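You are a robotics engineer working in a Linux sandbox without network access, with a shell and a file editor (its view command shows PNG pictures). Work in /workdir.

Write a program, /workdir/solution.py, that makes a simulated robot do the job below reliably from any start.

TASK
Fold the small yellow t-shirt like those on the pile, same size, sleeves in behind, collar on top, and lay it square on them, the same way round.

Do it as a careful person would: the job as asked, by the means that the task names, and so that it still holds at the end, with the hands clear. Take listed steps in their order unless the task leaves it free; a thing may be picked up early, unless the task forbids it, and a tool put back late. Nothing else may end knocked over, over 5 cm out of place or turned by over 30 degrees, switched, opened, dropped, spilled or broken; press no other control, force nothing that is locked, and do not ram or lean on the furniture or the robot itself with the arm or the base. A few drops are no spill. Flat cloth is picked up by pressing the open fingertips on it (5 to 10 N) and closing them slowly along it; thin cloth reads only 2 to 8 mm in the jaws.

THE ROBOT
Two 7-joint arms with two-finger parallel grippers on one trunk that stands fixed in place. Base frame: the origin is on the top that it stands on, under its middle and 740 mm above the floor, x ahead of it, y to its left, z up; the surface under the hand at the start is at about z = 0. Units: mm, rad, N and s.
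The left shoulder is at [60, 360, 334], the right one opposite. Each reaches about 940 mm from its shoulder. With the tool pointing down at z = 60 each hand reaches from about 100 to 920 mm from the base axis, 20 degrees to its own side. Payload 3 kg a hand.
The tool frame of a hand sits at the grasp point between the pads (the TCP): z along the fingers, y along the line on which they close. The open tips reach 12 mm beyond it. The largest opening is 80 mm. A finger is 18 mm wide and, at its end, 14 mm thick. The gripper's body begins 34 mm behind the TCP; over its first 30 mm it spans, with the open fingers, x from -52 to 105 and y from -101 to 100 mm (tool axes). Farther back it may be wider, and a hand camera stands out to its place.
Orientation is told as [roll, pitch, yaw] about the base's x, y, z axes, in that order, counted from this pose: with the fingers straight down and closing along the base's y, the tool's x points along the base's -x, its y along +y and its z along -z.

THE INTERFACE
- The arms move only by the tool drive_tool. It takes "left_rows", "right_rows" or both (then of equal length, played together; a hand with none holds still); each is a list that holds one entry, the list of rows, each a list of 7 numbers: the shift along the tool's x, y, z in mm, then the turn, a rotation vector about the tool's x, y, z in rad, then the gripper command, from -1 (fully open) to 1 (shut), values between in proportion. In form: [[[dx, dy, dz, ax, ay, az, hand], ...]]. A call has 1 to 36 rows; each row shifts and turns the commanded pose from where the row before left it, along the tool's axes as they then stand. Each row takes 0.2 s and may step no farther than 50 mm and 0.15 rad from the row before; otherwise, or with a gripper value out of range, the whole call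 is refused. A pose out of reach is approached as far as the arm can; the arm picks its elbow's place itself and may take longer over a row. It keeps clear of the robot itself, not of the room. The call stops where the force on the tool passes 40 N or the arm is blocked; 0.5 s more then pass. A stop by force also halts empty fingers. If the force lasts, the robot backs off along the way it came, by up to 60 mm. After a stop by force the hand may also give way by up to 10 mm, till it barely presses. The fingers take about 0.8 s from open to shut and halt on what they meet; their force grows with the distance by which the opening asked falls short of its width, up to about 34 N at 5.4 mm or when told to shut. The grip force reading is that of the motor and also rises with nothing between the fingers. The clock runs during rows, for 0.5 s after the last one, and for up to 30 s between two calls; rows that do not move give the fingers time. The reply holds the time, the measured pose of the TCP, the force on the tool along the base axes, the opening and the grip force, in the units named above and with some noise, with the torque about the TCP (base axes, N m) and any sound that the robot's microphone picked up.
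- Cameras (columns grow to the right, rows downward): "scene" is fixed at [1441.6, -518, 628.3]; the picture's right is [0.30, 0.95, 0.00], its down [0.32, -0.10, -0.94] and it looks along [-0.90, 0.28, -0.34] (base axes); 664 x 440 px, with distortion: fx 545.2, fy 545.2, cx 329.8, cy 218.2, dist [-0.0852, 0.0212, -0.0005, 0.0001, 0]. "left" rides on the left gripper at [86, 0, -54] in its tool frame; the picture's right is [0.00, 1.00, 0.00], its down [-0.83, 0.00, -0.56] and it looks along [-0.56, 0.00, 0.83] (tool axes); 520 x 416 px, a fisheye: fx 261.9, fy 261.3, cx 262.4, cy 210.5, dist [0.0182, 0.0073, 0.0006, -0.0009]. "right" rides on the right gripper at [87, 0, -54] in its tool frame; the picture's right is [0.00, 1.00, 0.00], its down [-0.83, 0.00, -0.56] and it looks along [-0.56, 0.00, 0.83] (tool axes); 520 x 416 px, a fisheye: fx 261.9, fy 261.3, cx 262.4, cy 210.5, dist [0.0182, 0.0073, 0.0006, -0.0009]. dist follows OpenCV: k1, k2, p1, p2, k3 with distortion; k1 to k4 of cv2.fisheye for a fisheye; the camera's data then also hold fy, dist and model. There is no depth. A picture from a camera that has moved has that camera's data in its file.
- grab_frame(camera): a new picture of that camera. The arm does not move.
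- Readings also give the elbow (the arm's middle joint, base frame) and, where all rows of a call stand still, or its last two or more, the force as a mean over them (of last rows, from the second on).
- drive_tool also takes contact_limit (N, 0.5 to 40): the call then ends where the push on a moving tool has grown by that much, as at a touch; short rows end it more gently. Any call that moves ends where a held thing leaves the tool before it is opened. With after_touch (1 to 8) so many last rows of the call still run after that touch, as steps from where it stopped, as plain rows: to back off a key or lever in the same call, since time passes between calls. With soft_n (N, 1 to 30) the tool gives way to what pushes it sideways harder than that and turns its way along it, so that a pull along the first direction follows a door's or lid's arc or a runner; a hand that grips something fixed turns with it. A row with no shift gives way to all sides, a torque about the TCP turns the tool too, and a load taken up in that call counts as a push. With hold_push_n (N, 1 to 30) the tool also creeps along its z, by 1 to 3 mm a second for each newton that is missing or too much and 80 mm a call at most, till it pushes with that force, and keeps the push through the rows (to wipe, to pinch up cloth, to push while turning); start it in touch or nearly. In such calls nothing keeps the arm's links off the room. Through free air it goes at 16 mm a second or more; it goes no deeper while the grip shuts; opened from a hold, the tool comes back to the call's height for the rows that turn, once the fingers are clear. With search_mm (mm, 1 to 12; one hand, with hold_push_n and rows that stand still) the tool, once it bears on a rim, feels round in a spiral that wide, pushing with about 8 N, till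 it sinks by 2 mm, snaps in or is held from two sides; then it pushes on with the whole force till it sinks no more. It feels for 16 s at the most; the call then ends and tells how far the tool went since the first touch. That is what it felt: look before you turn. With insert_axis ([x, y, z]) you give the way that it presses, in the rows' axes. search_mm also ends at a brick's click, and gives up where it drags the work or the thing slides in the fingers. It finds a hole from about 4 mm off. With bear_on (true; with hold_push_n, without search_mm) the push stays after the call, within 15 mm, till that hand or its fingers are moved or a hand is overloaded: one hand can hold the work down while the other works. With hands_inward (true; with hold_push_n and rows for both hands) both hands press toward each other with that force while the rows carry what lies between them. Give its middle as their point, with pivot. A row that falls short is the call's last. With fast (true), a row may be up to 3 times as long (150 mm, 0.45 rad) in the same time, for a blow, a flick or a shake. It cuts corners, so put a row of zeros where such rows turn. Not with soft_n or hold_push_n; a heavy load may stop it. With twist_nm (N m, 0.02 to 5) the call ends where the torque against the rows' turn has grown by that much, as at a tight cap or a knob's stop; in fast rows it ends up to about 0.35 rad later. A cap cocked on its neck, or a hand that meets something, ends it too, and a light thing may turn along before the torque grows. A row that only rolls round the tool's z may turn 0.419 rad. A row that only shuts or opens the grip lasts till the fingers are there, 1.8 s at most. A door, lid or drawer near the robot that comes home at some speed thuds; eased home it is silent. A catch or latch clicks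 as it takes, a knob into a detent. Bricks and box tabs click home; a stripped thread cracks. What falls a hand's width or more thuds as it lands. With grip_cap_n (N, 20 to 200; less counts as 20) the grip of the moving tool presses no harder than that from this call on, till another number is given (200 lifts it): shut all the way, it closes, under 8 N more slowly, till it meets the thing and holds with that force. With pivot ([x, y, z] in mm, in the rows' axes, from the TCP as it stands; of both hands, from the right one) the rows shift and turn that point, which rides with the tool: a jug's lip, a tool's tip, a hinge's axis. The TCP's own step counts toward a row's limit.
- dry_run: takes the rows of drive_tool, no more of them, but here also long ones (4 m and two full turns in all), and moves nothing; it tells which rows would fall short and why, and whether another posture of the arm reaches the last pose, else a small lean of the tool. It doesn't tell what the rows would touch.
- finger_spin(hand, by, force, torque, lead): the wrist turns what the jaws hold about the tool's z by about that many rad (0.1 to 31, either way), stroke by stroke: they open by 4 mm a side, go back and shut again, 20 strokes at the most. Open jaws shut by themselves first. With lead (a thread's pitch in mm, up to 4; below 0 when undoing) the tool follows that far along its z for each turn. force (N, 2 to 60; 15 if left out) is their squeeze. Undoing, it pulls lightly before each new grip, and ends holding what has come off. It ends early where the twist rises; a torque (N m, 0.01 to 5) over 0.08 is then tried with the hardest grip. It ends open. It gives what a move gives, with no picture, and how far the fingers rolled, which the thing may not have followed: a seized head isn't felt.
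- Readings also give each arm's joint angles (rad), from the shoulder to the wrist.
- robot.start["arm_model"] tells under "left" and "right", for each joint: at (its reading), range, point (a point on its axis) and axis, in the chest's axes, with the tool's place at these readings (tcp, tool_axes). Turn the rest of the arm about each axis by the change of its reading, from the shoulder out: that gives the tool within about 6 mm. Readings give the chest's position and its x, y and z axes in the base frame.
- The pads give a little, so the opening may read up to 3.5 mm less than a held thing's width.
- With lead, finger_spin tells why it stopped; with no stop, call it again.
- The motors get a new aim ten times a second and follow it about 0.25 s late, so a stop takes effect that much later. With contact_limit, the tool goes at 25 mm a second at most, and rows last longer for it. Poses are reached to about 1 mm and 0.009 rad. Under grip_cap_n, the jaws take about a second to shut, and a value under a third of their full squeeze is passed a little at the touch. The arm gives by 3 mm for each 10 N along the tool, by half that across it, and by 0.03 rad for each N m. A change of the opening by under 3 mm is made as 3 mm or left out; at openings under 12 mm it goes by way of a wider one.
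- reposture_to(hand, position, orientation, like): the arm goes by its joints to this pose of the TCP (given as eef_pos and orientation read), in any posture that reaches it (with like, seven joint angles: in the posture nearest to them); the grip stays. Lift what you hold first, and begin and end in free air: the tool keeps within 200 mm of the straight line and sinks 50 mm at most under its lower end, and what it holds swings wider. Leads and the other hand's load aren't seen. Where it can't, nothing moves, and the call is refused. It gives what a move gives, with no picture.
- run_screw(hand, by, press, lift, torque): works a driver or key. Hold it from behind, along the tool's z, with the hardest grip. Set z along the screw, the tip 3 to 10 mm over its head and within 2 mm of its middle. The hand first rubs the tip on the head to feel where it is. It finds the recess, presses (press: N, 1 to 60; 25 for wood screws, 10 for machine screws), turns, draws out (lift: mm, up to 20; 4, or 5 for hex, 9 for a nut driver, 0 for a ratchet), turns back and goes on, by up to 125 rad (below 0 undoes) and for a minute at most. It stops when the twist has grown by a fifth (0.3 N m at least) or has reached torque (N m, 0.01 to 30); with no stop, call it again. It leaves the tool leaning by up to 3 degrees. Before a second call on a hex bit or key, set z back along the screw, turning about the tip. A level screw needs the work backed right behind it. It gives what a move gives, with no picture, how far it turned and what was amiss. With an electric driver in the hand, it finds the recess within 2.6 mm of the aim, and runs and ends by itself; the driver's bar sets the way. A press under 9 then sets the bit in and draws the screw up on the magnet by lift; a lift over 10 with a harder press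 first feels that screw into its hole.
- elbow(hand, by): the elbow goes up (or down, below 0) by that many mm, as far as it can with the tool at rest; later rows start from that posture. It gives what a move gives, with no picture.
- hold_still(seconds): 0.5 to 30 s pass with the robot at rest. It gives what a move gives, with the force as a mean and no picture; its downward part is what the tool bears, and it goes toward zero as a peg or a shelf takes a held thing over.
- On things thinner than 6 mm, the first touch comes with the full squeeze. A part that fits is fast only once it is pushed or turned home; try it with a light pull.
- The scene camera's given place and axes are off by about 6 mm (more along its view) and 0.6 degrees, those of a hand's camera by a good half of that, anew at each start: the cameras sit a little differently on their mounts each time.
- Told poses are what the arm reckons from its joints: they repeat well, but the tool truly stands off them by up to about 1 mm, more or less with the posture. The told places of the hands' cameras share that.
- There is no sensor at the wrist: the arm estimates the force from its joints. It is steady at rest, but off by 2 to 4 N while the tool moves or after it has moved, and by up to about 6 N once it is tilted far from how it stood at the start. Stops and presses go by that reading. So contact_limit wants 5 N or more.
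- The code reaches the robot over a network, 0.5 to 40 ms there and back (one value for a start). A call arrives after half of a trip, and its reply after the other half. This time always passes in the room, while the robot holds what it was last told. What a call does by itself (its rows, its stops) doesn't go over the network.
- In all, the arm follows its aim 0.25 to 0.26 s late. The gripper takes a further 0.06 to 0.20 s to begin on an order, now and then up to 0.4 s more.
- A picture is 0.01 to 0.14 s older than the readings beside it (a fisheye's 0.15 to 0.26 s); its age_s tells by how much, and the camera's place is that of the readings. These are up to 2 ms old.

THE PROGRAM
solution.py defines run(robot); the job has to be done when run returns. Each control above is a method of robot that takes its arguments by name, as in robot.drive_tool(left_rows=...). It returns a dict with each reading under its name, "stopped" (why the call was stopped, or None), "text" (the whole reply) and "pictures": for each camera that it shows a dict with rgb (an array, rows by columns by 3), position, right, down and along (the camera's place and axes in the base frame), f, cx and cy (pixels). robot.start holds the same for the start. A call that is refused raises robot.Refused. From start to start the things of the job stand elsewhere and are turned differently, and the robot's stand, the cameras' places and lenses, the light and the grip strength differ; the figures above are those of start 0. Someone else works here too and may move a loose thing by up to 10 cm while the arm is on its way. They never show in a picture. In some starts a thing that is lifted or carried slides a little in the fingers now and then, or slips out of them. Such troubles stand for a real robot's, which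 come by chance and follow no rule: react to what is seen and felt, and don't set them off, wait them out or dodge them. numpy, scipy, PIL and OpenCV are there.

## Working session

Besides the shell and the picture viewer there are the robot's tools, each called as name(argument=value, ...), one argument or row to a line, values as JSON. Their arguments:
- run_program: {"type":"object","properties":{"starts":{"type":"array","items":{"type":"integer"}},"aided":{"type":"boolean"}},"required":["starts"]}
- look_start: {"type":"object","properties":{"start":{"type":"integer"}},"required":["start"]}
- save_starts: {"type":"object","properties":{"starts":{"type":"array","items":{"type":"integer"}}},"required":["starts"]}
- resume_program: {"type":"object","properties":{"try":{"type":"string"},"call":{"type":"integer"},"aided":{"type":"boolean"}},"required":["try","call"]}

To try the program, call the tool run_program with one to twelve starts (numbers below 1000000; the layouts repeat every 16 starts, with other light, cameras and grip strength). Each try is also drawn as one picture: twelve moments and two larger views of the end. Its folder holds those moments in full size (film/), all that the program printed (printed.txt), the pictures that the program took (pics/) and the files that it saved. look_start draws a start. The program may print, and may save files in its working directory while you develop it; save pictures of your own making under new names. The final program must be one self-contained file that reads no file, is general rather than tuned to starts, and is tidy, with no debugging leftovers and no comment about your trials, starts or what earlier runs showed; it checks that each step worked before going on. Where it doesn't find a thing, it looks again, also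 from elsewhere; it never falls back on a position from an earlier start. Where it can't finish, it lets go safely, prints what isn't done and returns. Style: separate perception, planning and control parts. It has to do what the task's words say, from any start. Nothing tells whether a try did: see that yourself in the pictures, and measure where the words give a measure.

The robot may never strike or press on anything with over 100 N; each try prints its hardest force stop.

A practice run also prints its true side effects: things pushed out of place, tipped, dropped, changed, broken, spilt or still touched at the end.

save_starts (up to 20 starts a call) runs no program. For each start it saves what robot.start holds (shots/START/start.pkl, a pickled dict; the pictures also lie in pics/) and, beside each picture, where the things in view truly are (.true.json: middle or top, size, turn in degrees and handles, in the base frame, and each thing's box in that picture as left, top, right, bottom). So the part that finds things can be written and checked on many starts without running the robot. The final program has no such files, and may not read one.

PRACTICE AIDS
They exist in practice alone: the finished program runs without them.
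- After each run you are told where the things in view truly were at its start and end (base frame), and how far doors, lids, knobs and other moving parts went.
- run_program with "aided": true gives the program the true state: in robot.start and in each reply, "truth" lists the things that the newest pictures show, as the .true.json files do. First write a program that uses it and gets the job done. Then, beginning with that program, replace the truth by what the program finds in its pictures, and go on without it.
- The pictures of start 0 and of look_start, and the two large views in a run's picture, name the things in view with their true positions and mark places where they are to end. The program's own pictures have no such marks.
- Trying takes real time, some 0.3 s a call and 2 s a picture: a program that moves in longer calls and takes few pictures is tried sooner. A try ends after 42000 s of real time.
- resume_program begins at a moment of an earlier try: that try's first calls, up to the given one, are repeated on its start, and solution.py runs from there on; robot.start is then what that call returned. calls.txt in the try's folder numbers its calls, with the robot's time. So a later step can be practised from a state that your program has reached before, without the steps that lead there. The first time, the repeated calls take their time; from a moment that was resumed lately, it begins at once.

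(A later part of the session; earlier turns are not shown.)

```bash
cd /workdir && cat src/10_geometry.py src/35_kinematics.py src/40_control.py
```

```text
import numpy as np
import cv2
from scipy import ndimage
from scipy.spatial.transform import Rotation

HANDS = ("left", "right")
OTHER = {"left": "right", "right": "left"}
SHOULDER = {"left": np.array([60.0, 360.0, 334.0]), "right": np.array([60.0, -360.0, 334.0])}
DOWN = np.diag([-1.0, 1.0, -1.0])


class Trouble(Exception):
    """A step did not go as planned."""


# ---------------------------------------------------------------- geometry

def norm(v):
    return np.linalg.norm(v, axis=-1)


def unit(v):
    v = np.asarray(v, float)
    return v / np.maximum(norm(v), 1e-9)[..., None]


def perp(v):
    return np.array([-v[1], v[0]])


def heading(angle):
    return np.array([np.cos(angle), np.sin(angle)])


def angle_of(v):
    return np.arctan2(v[1], v[0])


def wrap(angle, period=2 * np.pi):
    return (angle + period / 2) % period - period / 2


def at(xy, z):
    return np.array([xy[0], xy[1], z], float)


def rpy(roll=0.0, pitch=0.0, yaw=0.0):
    return Rotation.from_euler("xyz", [roll, pitch, yaw]).as_matrix() @ DOWN


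def turn_about(axis, angle):
    x, y, z = axis
    k = np.array([[0, -z, y], [z, 0, -x], [-y, x, 0]])
    return np.eye(3) + np.sin(angle) * k + (1 - np.cos(angle)) * k @ k


def turn_between(a, b):
    """Rotation vector, in the axes of frame a, that leads to frame b."""
    return Rotation.from_matrix(a.T @ b).as_rotvec()


# ---------------------------------------------------------------- planning: arm postures

ELBOW_LIMIT = -138.0        # the wall stands close behind the shoulders
SWIVEL_LIMIT = 1.0
MAST = np.array([-15.0, 0.0])
HAND_BODY = np.array([[x, y, z] for x in (-32, 32) for y in (-101, 101) for z in (-38, -95)]
                     + [[108, 0, -40], [-54, 0, -34]], float)
HAND_BALLS = np.array([[0, -72, -68], [0, 0, -68], [0, 72, -68], [85, 0, -60], [0, 0, -140], [0, 0, -225]], float)
BALL_RADII = np.array([34, 45, 34, 24, 48, 50, 58, 60, 60, 70], float)
LEANS = np.array([(a, b) for a in np.arange(-1.2, 1.21, 0.1) for b in np.arange(-1.2, 1.21, 0.1)])
LEAN_TURNS = Rotation.from_euler("XY", LEANS).as_matrix()


def arm_balls(hand, pos, frames):
    """Balls that cover hand, wrist, forearm and elbow for each tool frame, and the span from shoulder to wrist."""
    along = frames[:, :, 2]
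    wrist = pos - 207 * along - SHOULDER[hand]
    wrist -= 88 * unit(wrist - (wrist * along).sum(1, keepdims=True) * along)
    span = norm(wrist)
    rise = np.arccos(np.clip((327**2 + span**2 - 393**2) / (2 * 327 * span), -1, 1))
    slope = np.arctan2(norm(wrist[:, :2]), wrist[:, 2]) - rise
    elbow = 327 * np.column_stack([np.sin(slope)[:, None] * unit(wrist[:, :2]), np.cos(slope)])
    forearm = np.stack([wrist + (elbow - wrist) * share for share in (0, 0.3, 0.6, 1)], 1) + SHOULDER[hand]
    return np.concatenate([pos + np.einsum("nij,kj->nki", frames, HAND_BALLS), forearm], 1), span


def lean_costs(hand, pos, frame, other=None):
    """Cost of each lean of the hand: a cramped or stretched arm, the elbow near the wall, the hand near
    the table, a trunk or the other arm, and fingertips that are not level."""
    frames = frame @ LEAN_TURNS
    balls, span = arm_balls(hand, pos, frames)
    strain = np.maximum.reduce([290 - span, 1.5 * (span - 650), -85 - balls[:, -1, 0], np.zeros_like(span)])
    body = pos + np.einsum("nij,kj->nki", frames, HAND_BODY)
    touch = np.maximum(14 - body[:, :, 2].min(1), 0)
    for post, radius in ((SHOULDER["left"][:2], 125), (SHOULDER["right"][:2], 125), (MAST, 75)):
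        touch += np.maximum(radius + BALL_RADII[:6] - 20 - norm(balls[:, :6, :2] - post), 0).max(1) / 3
    if other is not None:
        theirs = arm_balls(OTHER[hand], other[0], other[1][None])[0][0]
        if norm(balls[len(balls) // 2, :, None] - theirs).min() < 450:
            gaps = norm(balls[:, :, None] - theirs) - BALL_RADII[:, None] - BALL_RADII
            touch += np.maximum(np.minimum(50, norm(pos - other[0]) - 105) - gaps.min((1, 2)), 0) / 4
    level = 1 + 60 * np.exp(-(max(pos[2] - 30, 0) / 45) ** 2)
    return level * LEANS[:, 0] ** 2 + LEANS[:, 1] ** 2 + (strain / 40) ** 2 + (touch / 6) ** 2


def leaned(hand, pos, frame, other=None):
    cost = lean_costs(hand, pos, frame, other)
    best = LEANS[np.argmin(cost)]
    weight = np.exp((cost.min() - cost) / 0.02) * (norm(LEANS - best) < 0.25)
    return frame @ Rotation.from_euler("XY", weight @ LEANS / weight.sum()).as_matrix()


def middle_yaw(hand, xy):
    return angle_of(np.asarray(xy[:2]) - SHOULDER[hand][:2]) + (0.4 if hand == "right" else -0.4)


def hand_yaw(hand, xy, closing):
    """Of the two yaws that close the fingers along a line, the one nearer the middle of the wrist's range."""
    middle = middle_yaw(hand, xy)
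    return middle + wrap(angle_of(closing) - np.pi / 2 - middle, np.pi)


class Chain:
    """One arm's kinematics, to foresee where its elbow will go."""

    def __init__(self, model, chest):
        self.rest = np.array(model["at"])
        self.points = np.array(model["point"]) + chest
        self.axes = unit(model["axis"])
        self.tcp = np.array(model["tcp"]) + chest
        self.frame = Rotation.from_matrix(np.array(model["tool_axes"]).T).as_matrix()
        self.range = np.array(model["range"])

    def forward(self, joints):
        turn, shift = np.eye(3), np.zeros(3)
        points, axes = np.zeros((7, 3)), np.zeros((7, 3))
        for i in range(7):
            points[i], axes[i] = turn @ self.points[i] + shift, turn @ self.axes[i]
            step = turn_about(self.axes[i], joints[i] - self.rest[i])
            shift = shift + turn @ (self.points[i] - step @ self.points[i])
            turn = turn @ step
        return turn @ self.tcp + shift, turn @ self.frame, points, axes

    def step(self, joints, pos, frame, shares=(0.5, 1.0, 1.0), held=()):
        """Joint angles for a pose near by, with the least joint motion."""
        for share in shares:
            p, f, points, axes = self.forward(joints)
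            jac = np.vstack([np.cross(axes, p - points).T / 1000, axes.T])
            jac[:, held] = 0
            error = share * np.r_[(pos - p) / 1000, f @ turn_between(f, frame)]
            joints = joints + jac.T @ np.linalg.solve(jac @ jac.T + 1e-4 * np.eye(6), error)
            joints = np.clip(joints, self.range[:, 0], self.range[:, 1])
        return joints

    def upright(self, hand, pos, frame, yaw):
        """Joint angles for a pose, with the elbow in the upright plane through the shoulder."""
        side = 1 if hand == "right" else -1
        bearing = angle_of((pos - 200 * frame[:, 2] - SHOULDER[hand])[:2])
        seed = np.array([side * bearing, -0.1, 0, 2.1, 0, 1.2, side * (bearing - yaw)])
        return self.step(seed, pos, frame, shares=[0.2] * 6 + [0.5] * 6 + [1.0] * 3, held=[2])

    def follow(self, joints, poses):
        """Joint angles and elbow places along a list of poses."""
        joints, track, elbows = np.array(joints), [], []
        for pos, frame, _ in poses:
            joints = self.step(joints, pos, frame)
            track.append(joints)
            elbows.append(self.forward(joints)[2][3])
        return np.array(track), np.array(elbows)


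# ---------------------------------------------------------------- control

MAX_ROWS, MAX_STEP, MAX_TURN = 36, 49.0, 0.146
SHUT, OPEN = 0.0, 80.0


class Arms:
    """Moves the hands through waypoints in the base frame."""

    def __init__(self, robot):
        self.robot = robot
        self.state = dict(robot.start)
        chest = np.array(self.state["chest position"])
        self.chain = {h: Chain(robot.start["arm_model"][h], chest) for h in HANDS}
        self.aim, self.yaw, self.gap = {}, {}, {}
        for hand in HANDS:
            self.gap[hand] = SHUT if self.state[hand + "_grasp_force"] > 10 else self.width(hand)
            self.take_reading(hand)
        self.pitch = {h: 0.0 for h in HANDS}

    def pos(self, hand):
        return np.array(self.state[hand + "_eef_pos"], float)

    def width(self, hand):
        return self.state[hand + "_grip_width"]

    def force(self, hand):
        return np.array(self.state[hand + "_ft_force"], float)

    def take_reading(self, hand):
        frame = rpy(*self.state[hand + "_orientation"])
        self.aim[hand] = (self.pos(hand), frame)
        near = self.yaw.get(hand, middle_yaw(hand, self.pos(hand)))
        self.yaw[hand] = near + wrap(angle_of(frame[:2, 1]) - np.pi / 2 - near)

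    def picture(self, camera):
        return self.robot.grab_frame(camera=camera)["pictures"][camera]

    def move(self, ways, speed=240.0, **options):
        """ways: for each hand the same number of waypoints, dicts of pos, yaw, pitch and gap;
        what is left out stays. The hands lean by themselves where their arms need it."""
        now = {h: np.r_[self.aim[h][0], self.yaw[h], self.pitch[h]] for h in ways}
        gaps, latest = dict(self.gap), dict(self.aim)
        poses = {h: [] for h in ways}
        for points in zip(*ways.values()):
            goal = {h: np.r_[w.get("pos", now[h][:3]), w.get("yaw", now[h][3]), w.get("pitch", now[h][4])]
                    for h, w in zip(ways, points)}
            step = min(0.2 * points[0].get("speed", speed), MAX_STEP)
            count = max(max(norm(goal[h][:3] - now[h][:3]) / step, norm(goal[h][3:] - now[h][3:]) / 0.135)
                        for h in ways)
            count = max(int(np.ceil(count - 1e-6)), 1)
            gaps.update({h: w["gap"] for h, w in zip(ways, points) if "gap" in w})
            for share in np.arange(1, count + 1) / count:
                between = {h: now[h] + (goal[h] - now[h]) * share for h in ways}
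                latest.update({h: (v[:3], latest[h][1]) for h, v in between.items()})
                for hand, v in between.items():
                    latest[hand] = (v[:3], leaned(hand, v[:3], rpy(0, v[4], v[3]), latest[OTHER[hand]]))
                    poses[hand].append((*latest[hand], gaps[hand]))
            now = goal
        for hand in ways:
            self.yaw[hand], self.pitch[hand] = now[hand][3:]
        return self.play(self.subdivided(poses), **options)

    def subdivided(self, poses):
        """Adds rows where a change of lean would turn a hand too fast."""
        last = {h: self.aim[h] for h in poses}
        out = {h: [] for h in poses}
        for row in zip(*poses.values()):
            turns = [turn_between(last[h][1], pose[1]) for h, pose in zip(poses, row)]
            count = max(int(np.ceil(max(norm(t) for t in turns) / MAX_TURN)), 1)
            for hand, (pos, frame, gap), turn in zip(poses, row, turns):
                p, f = last[hand]
                for share in np.arange(1, count + 1) / count:
                    out[hand].append((p + (pos - p) * share, f @ Rotation.from_rotvec(turn * share).as_matrix(), gap))
                last[hand] = (pos, frame)
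        return out

    def play(self, poses, **options):
        """Plays the rows; pauses to set an elbow upright that would swing out or back to the wall."""
        upright = set()
        while any(poses.values()):
            count, risky = min(MAX_ROWS, len(next(iter(poses.values())))), None
            for hand in poses:
                if not count:
                    break
                track, elbows = self.chain[hand].follow(self.state[hand + "_joint angles"], poses[hand][:count])
                bad = np.flatnonzero((elbows[:, 0] < min(ELBOW_LIMIT, self.state[hand + "_elbow"][0] - 3))
                                     | (np.abs(track[:, 2]) > SWIVEL_LIMIT))
                if len(bad):
                    count, risky = bad[0], hand
            if count:
                upright.clear()
                if not self.drive({h: p[:count] for h, p in poses.items()}, **options):
                    return False
                poses = {h: p[count:] for h, p in poses.items()}
            if risky in upright:
                self.take_reading(risky)
                raise Trouble("the %s elbow would meet the wall" % risky)
            if risky:
                self.straighten(risky)
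                upright.add(risky)
        return True

    def drive(self, poses, **options):
        rows = {}
        for hand, sequence in poses.items():
            p, f = self.aim[hand]
            listed = []
            for pos, frame, gap in sequence:
                grip = np.clip(1 - gap / 40, -1, 1)
                listed.append([float(v) for v in (*(f.T @ (pos - p)), *turn_between(f, frame), grip)])
                p, f = pos, frame
            rows[hand + "_rows"] = [listed]
            self.aim[hand], self.gap[hand] = (p, f), gap
        self.state.update(self.robot.drive_tool(**rows, **options))
        arrived = not self.state["stopped"]
        for hand in poses:
            short = norm(self.aim[hand][0] - self.pos(hand)) > 8
            if short or self.state["stopped"] or "hold_push_n" in options:
                self.take_reading(hand)
            arrived &= not short
        return arrived

    def stay(self, hands, gaps, **options):
        """Holds the hands still for one row for each opening given."""
        return self.drive({h: [(*self.aim[h], self.gap[h] if g is None else g) for g in gaps] for h in hands}, **options)

    def reposture(self, hand, pos, frame, yaw):
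        like = self.chain[hand].upright(hand, pos, frame, yaw)
        angles = Rotation.from_matrix(frame @ DOWN).as_euler("xyz")
        try:
            self.state.update(self.robot.reposture_to(
                hand=hand, position=pos.tolist(), orientation=angles.tolist(), like=like.tolist()))
        except self.robot.Refused as refusal:
            print("   refused", hand, pos, refusal)
            return False
        return norm(self.pos(hand) - pos) < 10

    def travel(self, hand, pos, yaw, pitch=0.0):
        """Goes through free air by the joints, into the posture with the elbow on top."""
        pos = np.asarray(pos, float)
        frame = leaned(hand, pos, rpy(0, pitch, yaw), self.aim[OTHER[hand]])
        if not self.reposture(hand, pos, frame, yaw):
            self.take_reading(hand)
            return False
        self.aim[hand], self.yaw[hand], self.pitch[hand] = (pos, frame), yaw, pitch
        return True

    def straighten(self, hand):
        """Brings the elbow back on top while the hand keeps its place."""
        pos, frame = self.aim[hand]
        if pos[2] < 60 or not self.reposture(hand, pos, frame, self.yaw[hand]):
            self.state.update(self.robot.elbow(hand=hand, by=250))
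```

```bash
cd /workdir && cat dev/cam.py dev/dbg.py dev/b.sh dev/views.py dev/q.py dev/tools.py
```

```text
def project(pic, pts):
    d = np.asarray(pts, float) - pic["position"]
    x, y, z = d @ pic["right"], d @ pic["down"], d @ pic["along"]
    k = pic["dist"]
    if pic["model"] == "fisheye":
        r = np.maximum(np.hypot(x, y), 1e-9)
        t = np.arctan2(r, z)
        s = t * (1 + k[0] * t**2 + k[1] * t**4 + k[2] * t**6 + k[3] * t**8) / r
        u, v = x * s, y * s
        ok = t < 1.04
    else:
        a, b = x / np.maximum(z, 1e-6), y / np.maximum(z, 1e-6)
        r2 = a * a + b * b
        ok = (z > 1) & (r2 < 1.5)
        r2 = np.minimum(r2, 1.5)
        s = 1 + k[0] * r2 + k[1] * r2**2 + k[4] * r2**3
        u = a * s + 2 * k[2] * a * b + k[3] * (r2 + 2 * a * a)
        v = b * s + k[2] * (r2 + 2 * b * b) + 2 * k[3] * a * b
    return np.stack([np.where(ok, u * pic["f"] + pic["cx"], -99), np.where(ok, v * pic["fy"] + pic["cy"], -99)], -1)


def rays(pic, px):
    px = np.asarray(px, float).reshape(-1, 1, 2)
    K = np.array([[pic["f"], 0, pic["cx"]], [0, pic["fy"], pic["cy"]], [0, 0, 1]])
    undo = cv2.fisheye.undistortPoints if pic["model"] == "fisheye" else cv2.undistortPoints
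    n = undo(px, K, np.asarray(pic["dist"], float)).reshape(-1, 2)
    d = n[:, :1] * pic["right"] + n[:, 1:] * pic["down"] + pic["along"]
    return d / np.linalg.norm(d, axis=1, keepdims=True)


BOX, RES = (-40, 640, -900, 800), 2.0


def ortho(pic, z=0.0, box=BOX, res=RES):
    X, Y = np.meshgrid(np.arange(box[0], box[1], res), np.arange(box[2], box[3], res), indexing="ij")
    uv = project(pic, np.stack([X, Y, np.full_like(X, z)], -1)).astype(np.float32)
    return cv2.remap(pic["rgb"], uv[..., 0], uv[..., 1], cv2.INTER_LINEAR)


def to_mm(rc):
    return np.asarray(rc, float) * RES + [BOX[0], BOX[2]]


def to_cell(xy):
    return (np.asarray(xy, float) - [BOX[0], BOX[2]]) / RES


def largest(mask):
    lab, n = ndimage.label(mask)
    if n == 0:
        return mask
    return lab == 1 + np.argmax(np.bincount(lab.ravel())[1:])


def shirt_mask(im):
    R, G, B = np.moveaxis(cv2.GaussianBlur(im.astype(np.float32), (0, 0), 0.8) + 4, -1, 0)
    warm, green = (G - B) / (G + B), (G - R) / (G + R)
    core = largest(ndimage.binary_opening((warm > 0.2) & (green < 0.03) & (green > -0.22), iterations=1))
    near = ndimage.distance_transform_edt(~core)
    m = core | ((warm > 0.14) & (near <= 2)) | ((warm > 0.05) & (green > 0.04) & (near < 25))
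    return ndimage.binary_fill_holes(largest(m))


def outline(mask):
    c = max(cv2.findContours(mask.astype(np.uint8), cv2.RETR_EXTERNAL, cv2.CHAIN_APPROX_NONE)[0], key=len)
    return to_mm(c[:, 0, ::-1])


def inward(mask, p, r=45):
    pts = to_mm(np.argwhere(mask))
    return unit(pts[np.linalg.norm(pts - p, axis=1) < r].mean(0) - p)


def tips(mask, r=40):
    """Convex corners of the outline, the sharpest first: (point, share of a disc round it that is cloth)."""
    c = outline(mask)
    k = cv2.getStructuringElement(cv2.MORPH_ELLIPSE, (2 * int(r / RES) + 1,) * 2).astype(np.float32)
    fill = cv2.filter2D(mask.astype(np.float32), -1, k / k.sum(), borderType=cv2.BORDER_CONSTANT)
    f = fill[tuple(np.round(to_cell(c)).astype(int).T)]
    out = []
    for i in np.argsort(f):
        if f[i] < 0.42 and all(np.linalg.norm(c[i] - p) > r for p, _ in out):
            out.append((c[i], float(f[i])))
    return out


import time, pickle, os
T0 = time.time()
import builtins


def print(*a, **k):
    k.pop('flush', None)
    with open('log.txt', 'a') as f:
        builtins.print(*a, file=f, **k)


LAST = {"truth": None, "calls": 0, "corners": None, "shot": 0}
MODEL = '''MODELHERE'''


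class Spy:
    def __init__(self, robot):
        self._r = robot
        self.Refused = robot.Refused
        self.start = dict(robot.start)
        if "arm_model" not in self.start:
            import json
            self.start["arm_model"] = json.loads(MODEL)

    def __getattr__(self, name):
        f = getattr(self._r, name)

        def call(**kw):
            r = f(**kw)
            LAST["calls"] += 1
            if "time_s" in r:
                LAST["t"] = r["time_s"]
            if name == "grab_frame":
                LAST["truth"] = r.get("truth")
            if name == "elbow":
                h = kw["hand"]
                print("   ~", name, h, "t", r["time_s"], np.round(r[h + "_joint angles"], 1).tolist(), flush=True)
            if r.get("stopped") and not ("contact_limit" in kw and "as was asked" in r["stopped"]):
                print("   !! #%d" % LAST["calls"], r["stopped"][:120], r["left_eef_pos"], r["right_eef_pos"], flush=True)
            for h in HANDS:
                if h + "_elbow" in r and name == "drive_tool" and r[h + "_elbow"][0] < -145:
                    print("   !! elbow", h, r[h + "_elbow"], flush=True)
            return r
        return call


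_drive = Arms.drive


def drive(self, poses, **o):
    want = {h: p[-1][0] for h, p in poses.items()}
    ok = _drive(self, poses, **o)
    if not ok and not self.state["stopped"] and not o:
        print("   !! short #%d" % LAST["calls"], {h: (want[h].round().tolist(), self.pos(h).round().tolist(), np.round(self.state[h + "_joint angles"], 1).tolist()) for h in want}, flush=True)
        print("      ", [l for l in self.state["text"].split("\n") if not l.startswith(("left_", "right_", "chest", "time_s"))])
    return ok


Arms.drive = drive


def show(A, tag="", hands=HANDS):
    s = A.state
    print("%s #%d t=%.1f real=%.0f" % (tag, LAST["calls"], s["time_s"], time.time() - T0), *[f"{h[0]}: {np.round(s[h+'_eef_pos']).astype(int).tolist()} F{s[h+'_ft_force']} w{s[h+'_grip_width']}" for h in hands], flush=True)


def start_id(robot):
    table = {654: 0, 436: 1, 537: 2, 554: 3, 553: 4, 357: 6, 556: 8, 573: 9, 549: 10, 437: 11, 620: 12, 488: 13, 600: 14, 435: 15}
    p = robot.start["left_eef_pos"]
    if round(p[0]) in (484, 485):
        return 5 if p[1] < 100 else 7
    return table.get(round(p[0]), 0)


def truth(A=None, cam=None, say=True):
    if cam:
        A.picture(cam)
    for t in LAST["truth"] or []:
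        if "yellow" in t["name"]:
            if say:
                print("   truth", np.round(t["own_corners"]).astype(int).tolist(), "neck", np.round(t["neck"]).astype(int).tolist(), "open", t["lies_open"], "top", t["top_z"], flush=True)
            return np.array(t["own_corners"] + [t["neck"]])


def snap(im, tag, mask=None, marks=(), corners=None, lines=()):
    im = im.copy()
    if mask is not None and mask.any():
        cv2.drawContours(im, cv2.findContours(mask.astype(np.uint8), cv2.RETR_EXTERNAL, cv2.CHAIN_APPROX_NONE)[0], -1, (255, 255, 255), 1)
    cell = lambda p: tuple(int(round(v)) for v in to_cell(p[:2])[::-1])
    for p in marks:
        cv2.circle(im, cell(p), 4, (255, 0, 0), 2)
    for l in lines:
        cv2.polylines(im, [np.array([cell(p) for p in l])], True, (255, 0, 255), 1)
    if corners is not None:
        for p, n in zip(corners, ("H1", "H2", "S1", "S2", "N")):
            cv2.circle(im, cell(p), 2, (0, 0, 0), -1)
            cv2.putText(im, n, cell(p), 0, 0.4, (0, 0, 0), 1)
    LAST["shot"] += 1
    cv2.imwrite("v%02d_%s.png" % (LAST["shot"], tag), im[:, :, ::-1])
cd /workdir; python3 dev/build.py src/10_geometry.py dev/cam.py src/35_kinematics.py src/40_control.py dev/dbg.py dev/lib7.py "$@"; date
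import sys
exec(open('/workdir/dev/tools.py').read())
# usage: views.py RUN [scale] [first] [last] [starts]
scale = float(sys.argv[2]) if len(sys.argv) > 2 else 1
lo = int(sys.argv[3]) if len(sys.argv) > 3 else 1
hi = int(sys.argv[4]) if len(sys.argv) > 4 else 99
runs = sorted(sum([glob.glob('/workdir/runs/' + r + '_*') for r in sys.argv[1].split(',')], []), key=lambda r: (r.split('/')[-1][:3], int(r.split('start')[-1])))
if len(sys.argv) > 5: runs = [r for r in runs if r.split('start')[-1] in sys.argv[5].split(',')]
rows = []
for r in runs:
    row = []
    for f in sorted(glob.glob(r + '/v[0-9]*.png')):
        if lo <= int(os.path.basename(f)[1:3]) <= hi:
            im = cv2.imread(f)[:, :, ::-1]
            if im.shape[1] == int((BOX[3] - BOX[2]) / RES):
                m = shirt_mask(im); c = int(np.clip((np.ptp(np.nonzero(m)[1]) // 2 + np.nonzero(m)[1].min()) if m.any() else 400, 175, im.shape[1] - 175))
                im = im[30:310, c - 175:c + 175]
            row.append((np.ascontiguousarray(im), r.split('start')[-1] + ':' + os.path.basename(f)[1:-4]))
    rows.append(row)
n = max(map(len, rows))
if len(rows) == 1 or n <= 2:
    flat = sum(rows, []); cols = min(len(flat), 4)
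else:
    flat = sum([r + [(np.zeros((4, 4, 3), np.uint8), '')] * (n - len(r)) for r in rows], []); cols = n
sheet([f[0] for f in flat], cols, labels=[f[1] for f in flat], scale=scale)
# usage: q.py RUNDIR cols scale file-or-pattern ...   (crops scene pictures to the work area, ortho views around the shirt)
import sys
exec(open('/workdir/dev/tools.py').read())
runs = sorted(glob.glob('/workdir/runs/' + sys.argv[1] + '*'), key=lambda r: int(r.split('start')[-1]))
ims, labs = [], []
for run in runs:
  for pat in sys.argv[4:]:
    for f in sorted(glob.glob(run + '/' + pat + '.png')):
        im = cv2.imread(f)[:, :, ::-1]
        if f.endswith('scene.png'):
            im = cv2.resize(im[60:400, 130:555], None, fx=1.22, fy=1.22, interpolation=cv2.INTER_CUBIC)
        elif im.shape[1] == 850:
            m = shirt_mask(im); c = int(np.clip((np.ptp(np.nonzero(m)[1]) // 2 + np.nonzero(m)[1].min()) if m.any() else 400, 175, im.shape[1] - 175))
            im = cv2.resize(im[30:310, c - 175:c + 175], None, fx=1.48, fy=1.48, interpolation=cv2.INTER_CUBIC)
        ims.append(np.ascontiguousarray(im)); labs.append((run.split('start')[-1] + ':' if len(runs) > 1 else '') + os.path.basename(f)[:-4])
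sheet(ims, int(sys.argv[2]), labels=labs, scale=float(sys.argv[3]))
import json, glob, os, sys, pickle
exec(open('/workdir/dev/base.py').read()); exec(open('/workdir/dev/cam.py').read())
def load(path):
    path = path.replace('.png', '').replace('.json', '')
    d = json.load(open(path + '.json'))
    for k in ('position', 'right', 'down', 'along', 'dist'): d[k] = np.array(d[k], float)
    d['rgb'] = cv2.imread(path + '.png')[:, :, ::-1].copy()
    return d
def sheet(ims, cols, out='/workdir/tmp/a.png', labels=None, scale=1.0):
    ims = [cv2.resize(i, None, fx=scale, fy=scale, interpolation=cv2.INTER_AREA if scale < 1 else cv2.INTER_CUBIC) if scale != 1 else i for i in ims]
    H = max(i.shape[0] for i in ims); W = max(i.shape[1] for i in ims)
    rows = -(-len(ims) // cols)
    S = np.zeros((rows * H, cols * W, 3), np.uint8)
    for n, i in enumerate(ims):
        r, c = divmod(n, cols)
        if i.ndim == 2: i = np.dstack([i] * 3)
        S[r * H:r * H + i.shape[0], c * W:c * W + i.shape[1]] = i
        if labels: cv2.putText(S, str(labels[n]), (c * W + 4, r * H + 16), 0, 0.55, (255, 0, 0), 2)
    cv2.imwrite(out, S[:, :, ::-1])
def grid(im, box, res, step=100):
    im = im.copy()
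    for x in range(int(np.ceil(box[0] / step)) * step, box[1], step):
        r = int((x - box[0]) / res); im[r, ::3] = 255; cv2.putText(im, str(x), (2, r - 2), 0, 0.35, (255, 255, 255), 1)
    for y in range(int(np.ceil(box[2] / step)) * step, box[3], step):
        c = int((y - box[2]) / res); im[::3, c] = 255; cv2.putText(im, str(y), (c + 2, im.shape[0] - 4), 0, 0.35, (255, 255, 255), 1)
    return im
def lastrun(n=-1):
    return sorted(glob.glob('/workdir/runs/*'))[n]
```

run_program(
  starts=[8,15,0,2,12,4],
  aided=true,
)

```text
start 8: the program ran to its end; ended at 345 s after 139 calls; force stops 1, the hardest at 49 N; side effects: none; picture: runs/015_start8/film.png
truly, at the start (base frame, mm): small yellow t-shirt middle [351.0, -195.0, 22.0], its own corners (two of the hem, then the upper outer ends) [[405.0, -182.0, 3.0], [346.0, -200.0, 2.0], [331.0, -128.0, 1.0], [372.0, -316.0, 2.0]], the middle of its top edge [300.0, -220.0, 2.0], 22% lying open; folded white t-shirt middle [258.0, 98.0, 31.0], turned 123.0 degrees; folded red t-shirt middle [246.0, 103.0, 10.0], turned 121.0 degrees
truly, at the end (base frame, mm): small yellow t-shirt middle [264.0, 47.0, 52.0], its own corners (two of the hem, then the upper outer ends) [[284.0, 48.0, 46.0], [355.0, 164.0, 71.0], [207.0, 82.0, 42.0], [308.0, 8.0, 37.0]], the middle of its top edge [347.0, 17.0, 8.0], 27% lying open; folded white t-shirt middle [258.0, 98.0, 31.0], turned 123.0 degrees; folded red t-shirt middle [246.0, 103.0, 10.0], turned 121.0 degrees

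start 15: the program crashed; ended at 70 s after 32 calls; force stops 0; side effects: child tee is still touched; picture: runs/015_start15/film.png
truly, at the start (base frame, mm): small yellow t-shirt middle [297.0, 238.0, 22.0], its own corners (two of the hem, then the upper outer ends) [[352.0, 239.0, 3.0], [291.0, 234.0, 2.0], [291.0, 308.0, 1.0], [291.0, 115.0, 2.0]], the middle of its top edge [241.0, 224.0, 2.0], 22% lying open; folded white t-shirt middle [238.0, 542.0, 31.0], turned 98.0 degrees; folded red t-shirt middle [224.0, 543.0, 10.0], turned 95.0 degrees
truly, at the end (base frame, mm): small yellow t-shirt middle [267.0, 30.0, 47.0], its own corners (two of the hem, then the upper outer ends) [[304.0, 41.0, 1.0], [313.0, -14.0, 2.0], [358.0, -35.0, 71.0], [318.0, 70.0, 9.0]], the middle of its top edge [328.0, 45.0, 21.0], 18% lying open
Traceback (most recent call last):
  File "solution.py", line 653, in run
    lay_side(A, edge, yh, False, "s1")
    ~~~~~~~~^^^^^^^^^^^^^^^^^^^^^^^^^^
  File "solution.py", line 589, in lay_side
    A.move({"left": [W(at(pl, max(pl[2], 60)) + [0, 0, 30]), W((430, yh, 440), yaw=-1.57)],
    ~~~~~~^^^^^^^^^^^^^^^^^^^^^^^^^^^^^^^^^^^^^^^^^^^^^^^^^^^^^^^^^^^^^^^^^^^^^^^^^^^^^^^^^
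  File "solution.py", line 320, in move
    return self.play(self.subdivided(poses), **options)
           ~~~~~~~~~^^^^^^^^^^^^^^^^^^^^^^^^^^^^^^^^^^^
  File "solution.py", line 356, in play
    raise Trouble("the %s elbow would meet the wall" % risky)
<run_path>.Trouble: the right elbow would meet the wall

start 0: the program crashed; ended at 70 s after 28 calls; force stops 3, the hardest at 50 N; side effects: child tee is still touched; picture: runs/015_start0/film.png
truly, at the start (base frame, mm): small yellow t-shirt middle [346.0, -113.0, 22.0], its own corners (two of the hem, then the upper outer ends) [[400.0, -99.0, 3.0], [341.0, -118.0, 2.0], [326.0, -46.0, 1.0], [368.0, -234.0, 2.0]], the middle of its top edge [295.0, -138.0, 2.0], 22% lying open
truly, at the end (base frame, mm): small yellow t-shirt middle [482.0, -127.0, 226.0], its own corners (two of the hem, then the upper outer ends) [[486.0, -55.0, 188.0], [474.0, -87.0, 328.0], [437.0, -65.0, 202.0], [535.0, -91.0, 68.0]], the middle of its top edge [480.0, -99.0, 328.0], 12% lying open
Traceback (most recent call last):
  File "solution.py", line 652, in run
    pinch(A, {"right": (apex + 16 * inward(m, apex), 1.57)})
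    ~~~~~^^^^^^^^^^^^^^^^^^^^^^^^^^^^^^^^^^^^^^^^^^^^^^^^^^^
  File "solution.py", line 546, in pinch
    A.move({h: [W(at(p, 8))]}, speed=25, contact_limit=6)
    ~~~~~~^^^^^^^^^^^^^^^^^^^^^^^^^^^^^^^^^^^^^^^^^^^^^^^
  File "solution.py", line 320, in move
    return self.play(self.subdivided(poses), **options)
           ~~~~~~~~~^^^^^^^^^^^^^^^^^^^^^^^^^^^^^^^^^^^
  File "solution.py", line 356, in play
    raise Trouble("the %s elbow would meet the wall" % risky)
<run_path>.Trouble: the right elbow would meet the wall

start 2: the program crashed; ended at 132 s after 66 calls; force stops 1, the hardest at 40 N; side effects: none; picture: runs/015_start2/film.png
truly, at the start (base frame, mm): small yellow t-shirt middle [268.0, 20.0, 22.0], its own corners (two of the hem, then the upper outer ends) [[315.0, 50.0, 3.0], [265.0, 14.0, 2.0], [227.0, 77.0, 1.0], [327.0, -88.0, 2.0]], the middle of its top edge [227.0, -21.0, 2.0], 22% lying open; folded white t-shirt middle [343.0, 318.0, 31.0], turned 113.0 degrees; folded red t-shirt middle [331.0, 321.0, 10.0], turned 111.0 degrees
truly, at the end (base frame, mm): small yellow t-shirt middle [317.0, -169.0, 20.0], its own corners (two of the hem, then the upper outer ends) [[340.0, -102.0, 2.0], [210.0, -132.0, 15.0], [386.0, -101.0, 1.0], [456.0, -148.0, 2.0]], the middle of its top edge [398.0, -212.0, 2.0], 31% lying open; folded white t-shirt middle [343.0, 318.0, 31.0], turned 113.0 degrees; folded red t-shirt middle [331.0, 321.0, 10.0], turned 111.0 degrees
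Traceback (most recent call last):
  File "solution.py", line 659, in run
    pinch(A, {"right": (gs, 1.57), "left": (gh, -1.57)})
    ~~~~~^^^^^^^^^^^^^^^^^^^^^^^^^^^^^^^^^^^^^^^^^^^^^^^
  File "solution.py", line 546, in pinch
    A.move({h: [W(at(p, 8))]}, speed=25, contact_limit=6)
    ~~~~~~^^^^^^^^^^^^^^^^^^^^^^^^^^^^^^^^^^^^^^^^^^^^^^^
  File "solution.py", line 320, in move
    return self.play(self.subdivided(poses), **options)
           ~~~~~~~~~^^^^^^^^^^^^^^^^^^^^^^^^^^^^^^^^^^^
  File "solution.py", line 356, in play
    raise Trouble("the %s elbow would meet the wall" % risky)
<run_path>.Trouble: the right elbow would meet the wall

start 12: the program crashed; ended at 166 s after 73 calls; force stops 7, the hardest at 64 N; side effects: none; picture: runs/015_start12/film.png
truly, at the start (base frame, mm): small yellow t-shirt middle [258.0, 17.0, 22.0], its own corners (two of the hem, then the upper outer ends) [[305.0, 46.0, 3.0], [255.0, 11.0, 2.0], [218.0, 74.0, 1.0], [316.0, -92.0, 2.0]], the middle of its top edge [217.0, -24.0, 2.0], 22% lying open; folded white t-shirt middle [304.0, 263.0, 31.0], turned 90.0 degrees; folded red t-shirt middle [294.0, 272.0, 10.0], turned 87.0 degrees
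truly, at the end (base frame, mm): small yellow t-shirt middle [302.0, -460.0, 12.0], its own corners (two of the hem, then the upper outer ends) [[515.0, -469.0, 2.0], [298.0, -518.0, 4.0], [160.0, -454.0, 33.0], [510.0, -518.0, 5.0]], the middle of its top edge [307.0, -450.0, 21.0], 35% lying open
Traceback (most recent call last):
  File "solution.py", line 660, in run
    lay_side(A, edge, yh, k == 0, "s%d" % (n + 2))
    ~~~~~~~~^^^^^^^^^^^^^^^^^^^^^^^^^^^^^^^^^^^^^^
  File "solution.py", line 595, in lay_side
    A.move({"right": [W((430, yh - D, 495))]}); fs.append(round(f() - f0, 1))
    ~~~~~~^^^^^^^^^^^^^^^^^^^^^^^^^^^^^^^^^^^^
  File "solution.py", line 320, in move
    return self.play(self.subdivided(poses), **options)
           ~~~~~~~~~^^^^^^^^^^^^^^^^^^^^^^^^^^^^^^^^^^^
  File "solution.py", line 356, in play
    raise Trouble("the %s elbow would meet the wall" % risky)
<run_path>.Trouble: the right elbow would meet the wall

start 4: the program crashed; ended at 52 s after 27 calls; force stops 0; side effects: child tee is still touched; picture: runs/015_start4/film.png
truly, at the start (base frame, mm): small yellow t-shirt middle [319.0, 73.0, 22.0], its own corners (two of the hem, then the upper outer ends) [[369.0, 98.0, 3.0], [315.0, 67.0, 2.0], [284.0, 134.0, 1.0], [367.0, -40.0, 2.0]], the middle of its top edge [274.0, 37.0, 2.0], 22% lying open; folded white t-shirt middle [291.0, 416.0, 31.0], turned 117.0 degrees; folded red t-shirt middle [279.0, 422.0, 10.0], turned 115.0 degrees
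truly, at the end (base frame, mm): small yellow t-shirt middle [467.0, -79.0, 224.0], its own corners (two of the hem, then the upper outer ends) [[459.0, -31.0, 32.0], [509.0, -62.0, 178.0], [497.0, -113.0, 292.0], [417.0, -45.0, 20.0]], the middle of its top edge [527.0, -59.0, 201.0], 11% lying open
Traceback (most recent call last):
  File "solution.py", line 652, in run
    pinch(A, {"right": (apex + 16 * inward(m, apex), 1.57)})
    ~~~~~^^^^^^^^^^^^^^^^^^^^^^^^^^^^^^^^^^^^^^^^^^^^^^^^^^^
  File "solution.py", line 544, in pinch
    A.move({h: [W(at(p, 90), gap=width), W(at(p, 34))] for h, (p, c) in grabs.items()})
    ~~~~~~^^^^^^^^^^^^^^^^^^^^^^^^^^^^^^^^^^^^^^^^^^^^^^^^^^^^^^^^^^^^^^^^^^^^^^^^^^^^^
  File "solution.py", line 320, in move
    return self.play(self.subdivided(poses), **options)
           ~~~~~~~~~^^^^^^^^^^^^^^^^^^^^^^^^^^^^^^^^^^^
  File "solution.py", line 356, in play
    raise Trouble("the %s elbow would meet the wall" % risky)
<run_path>.Trouble: the right elbow would meet the wall
```

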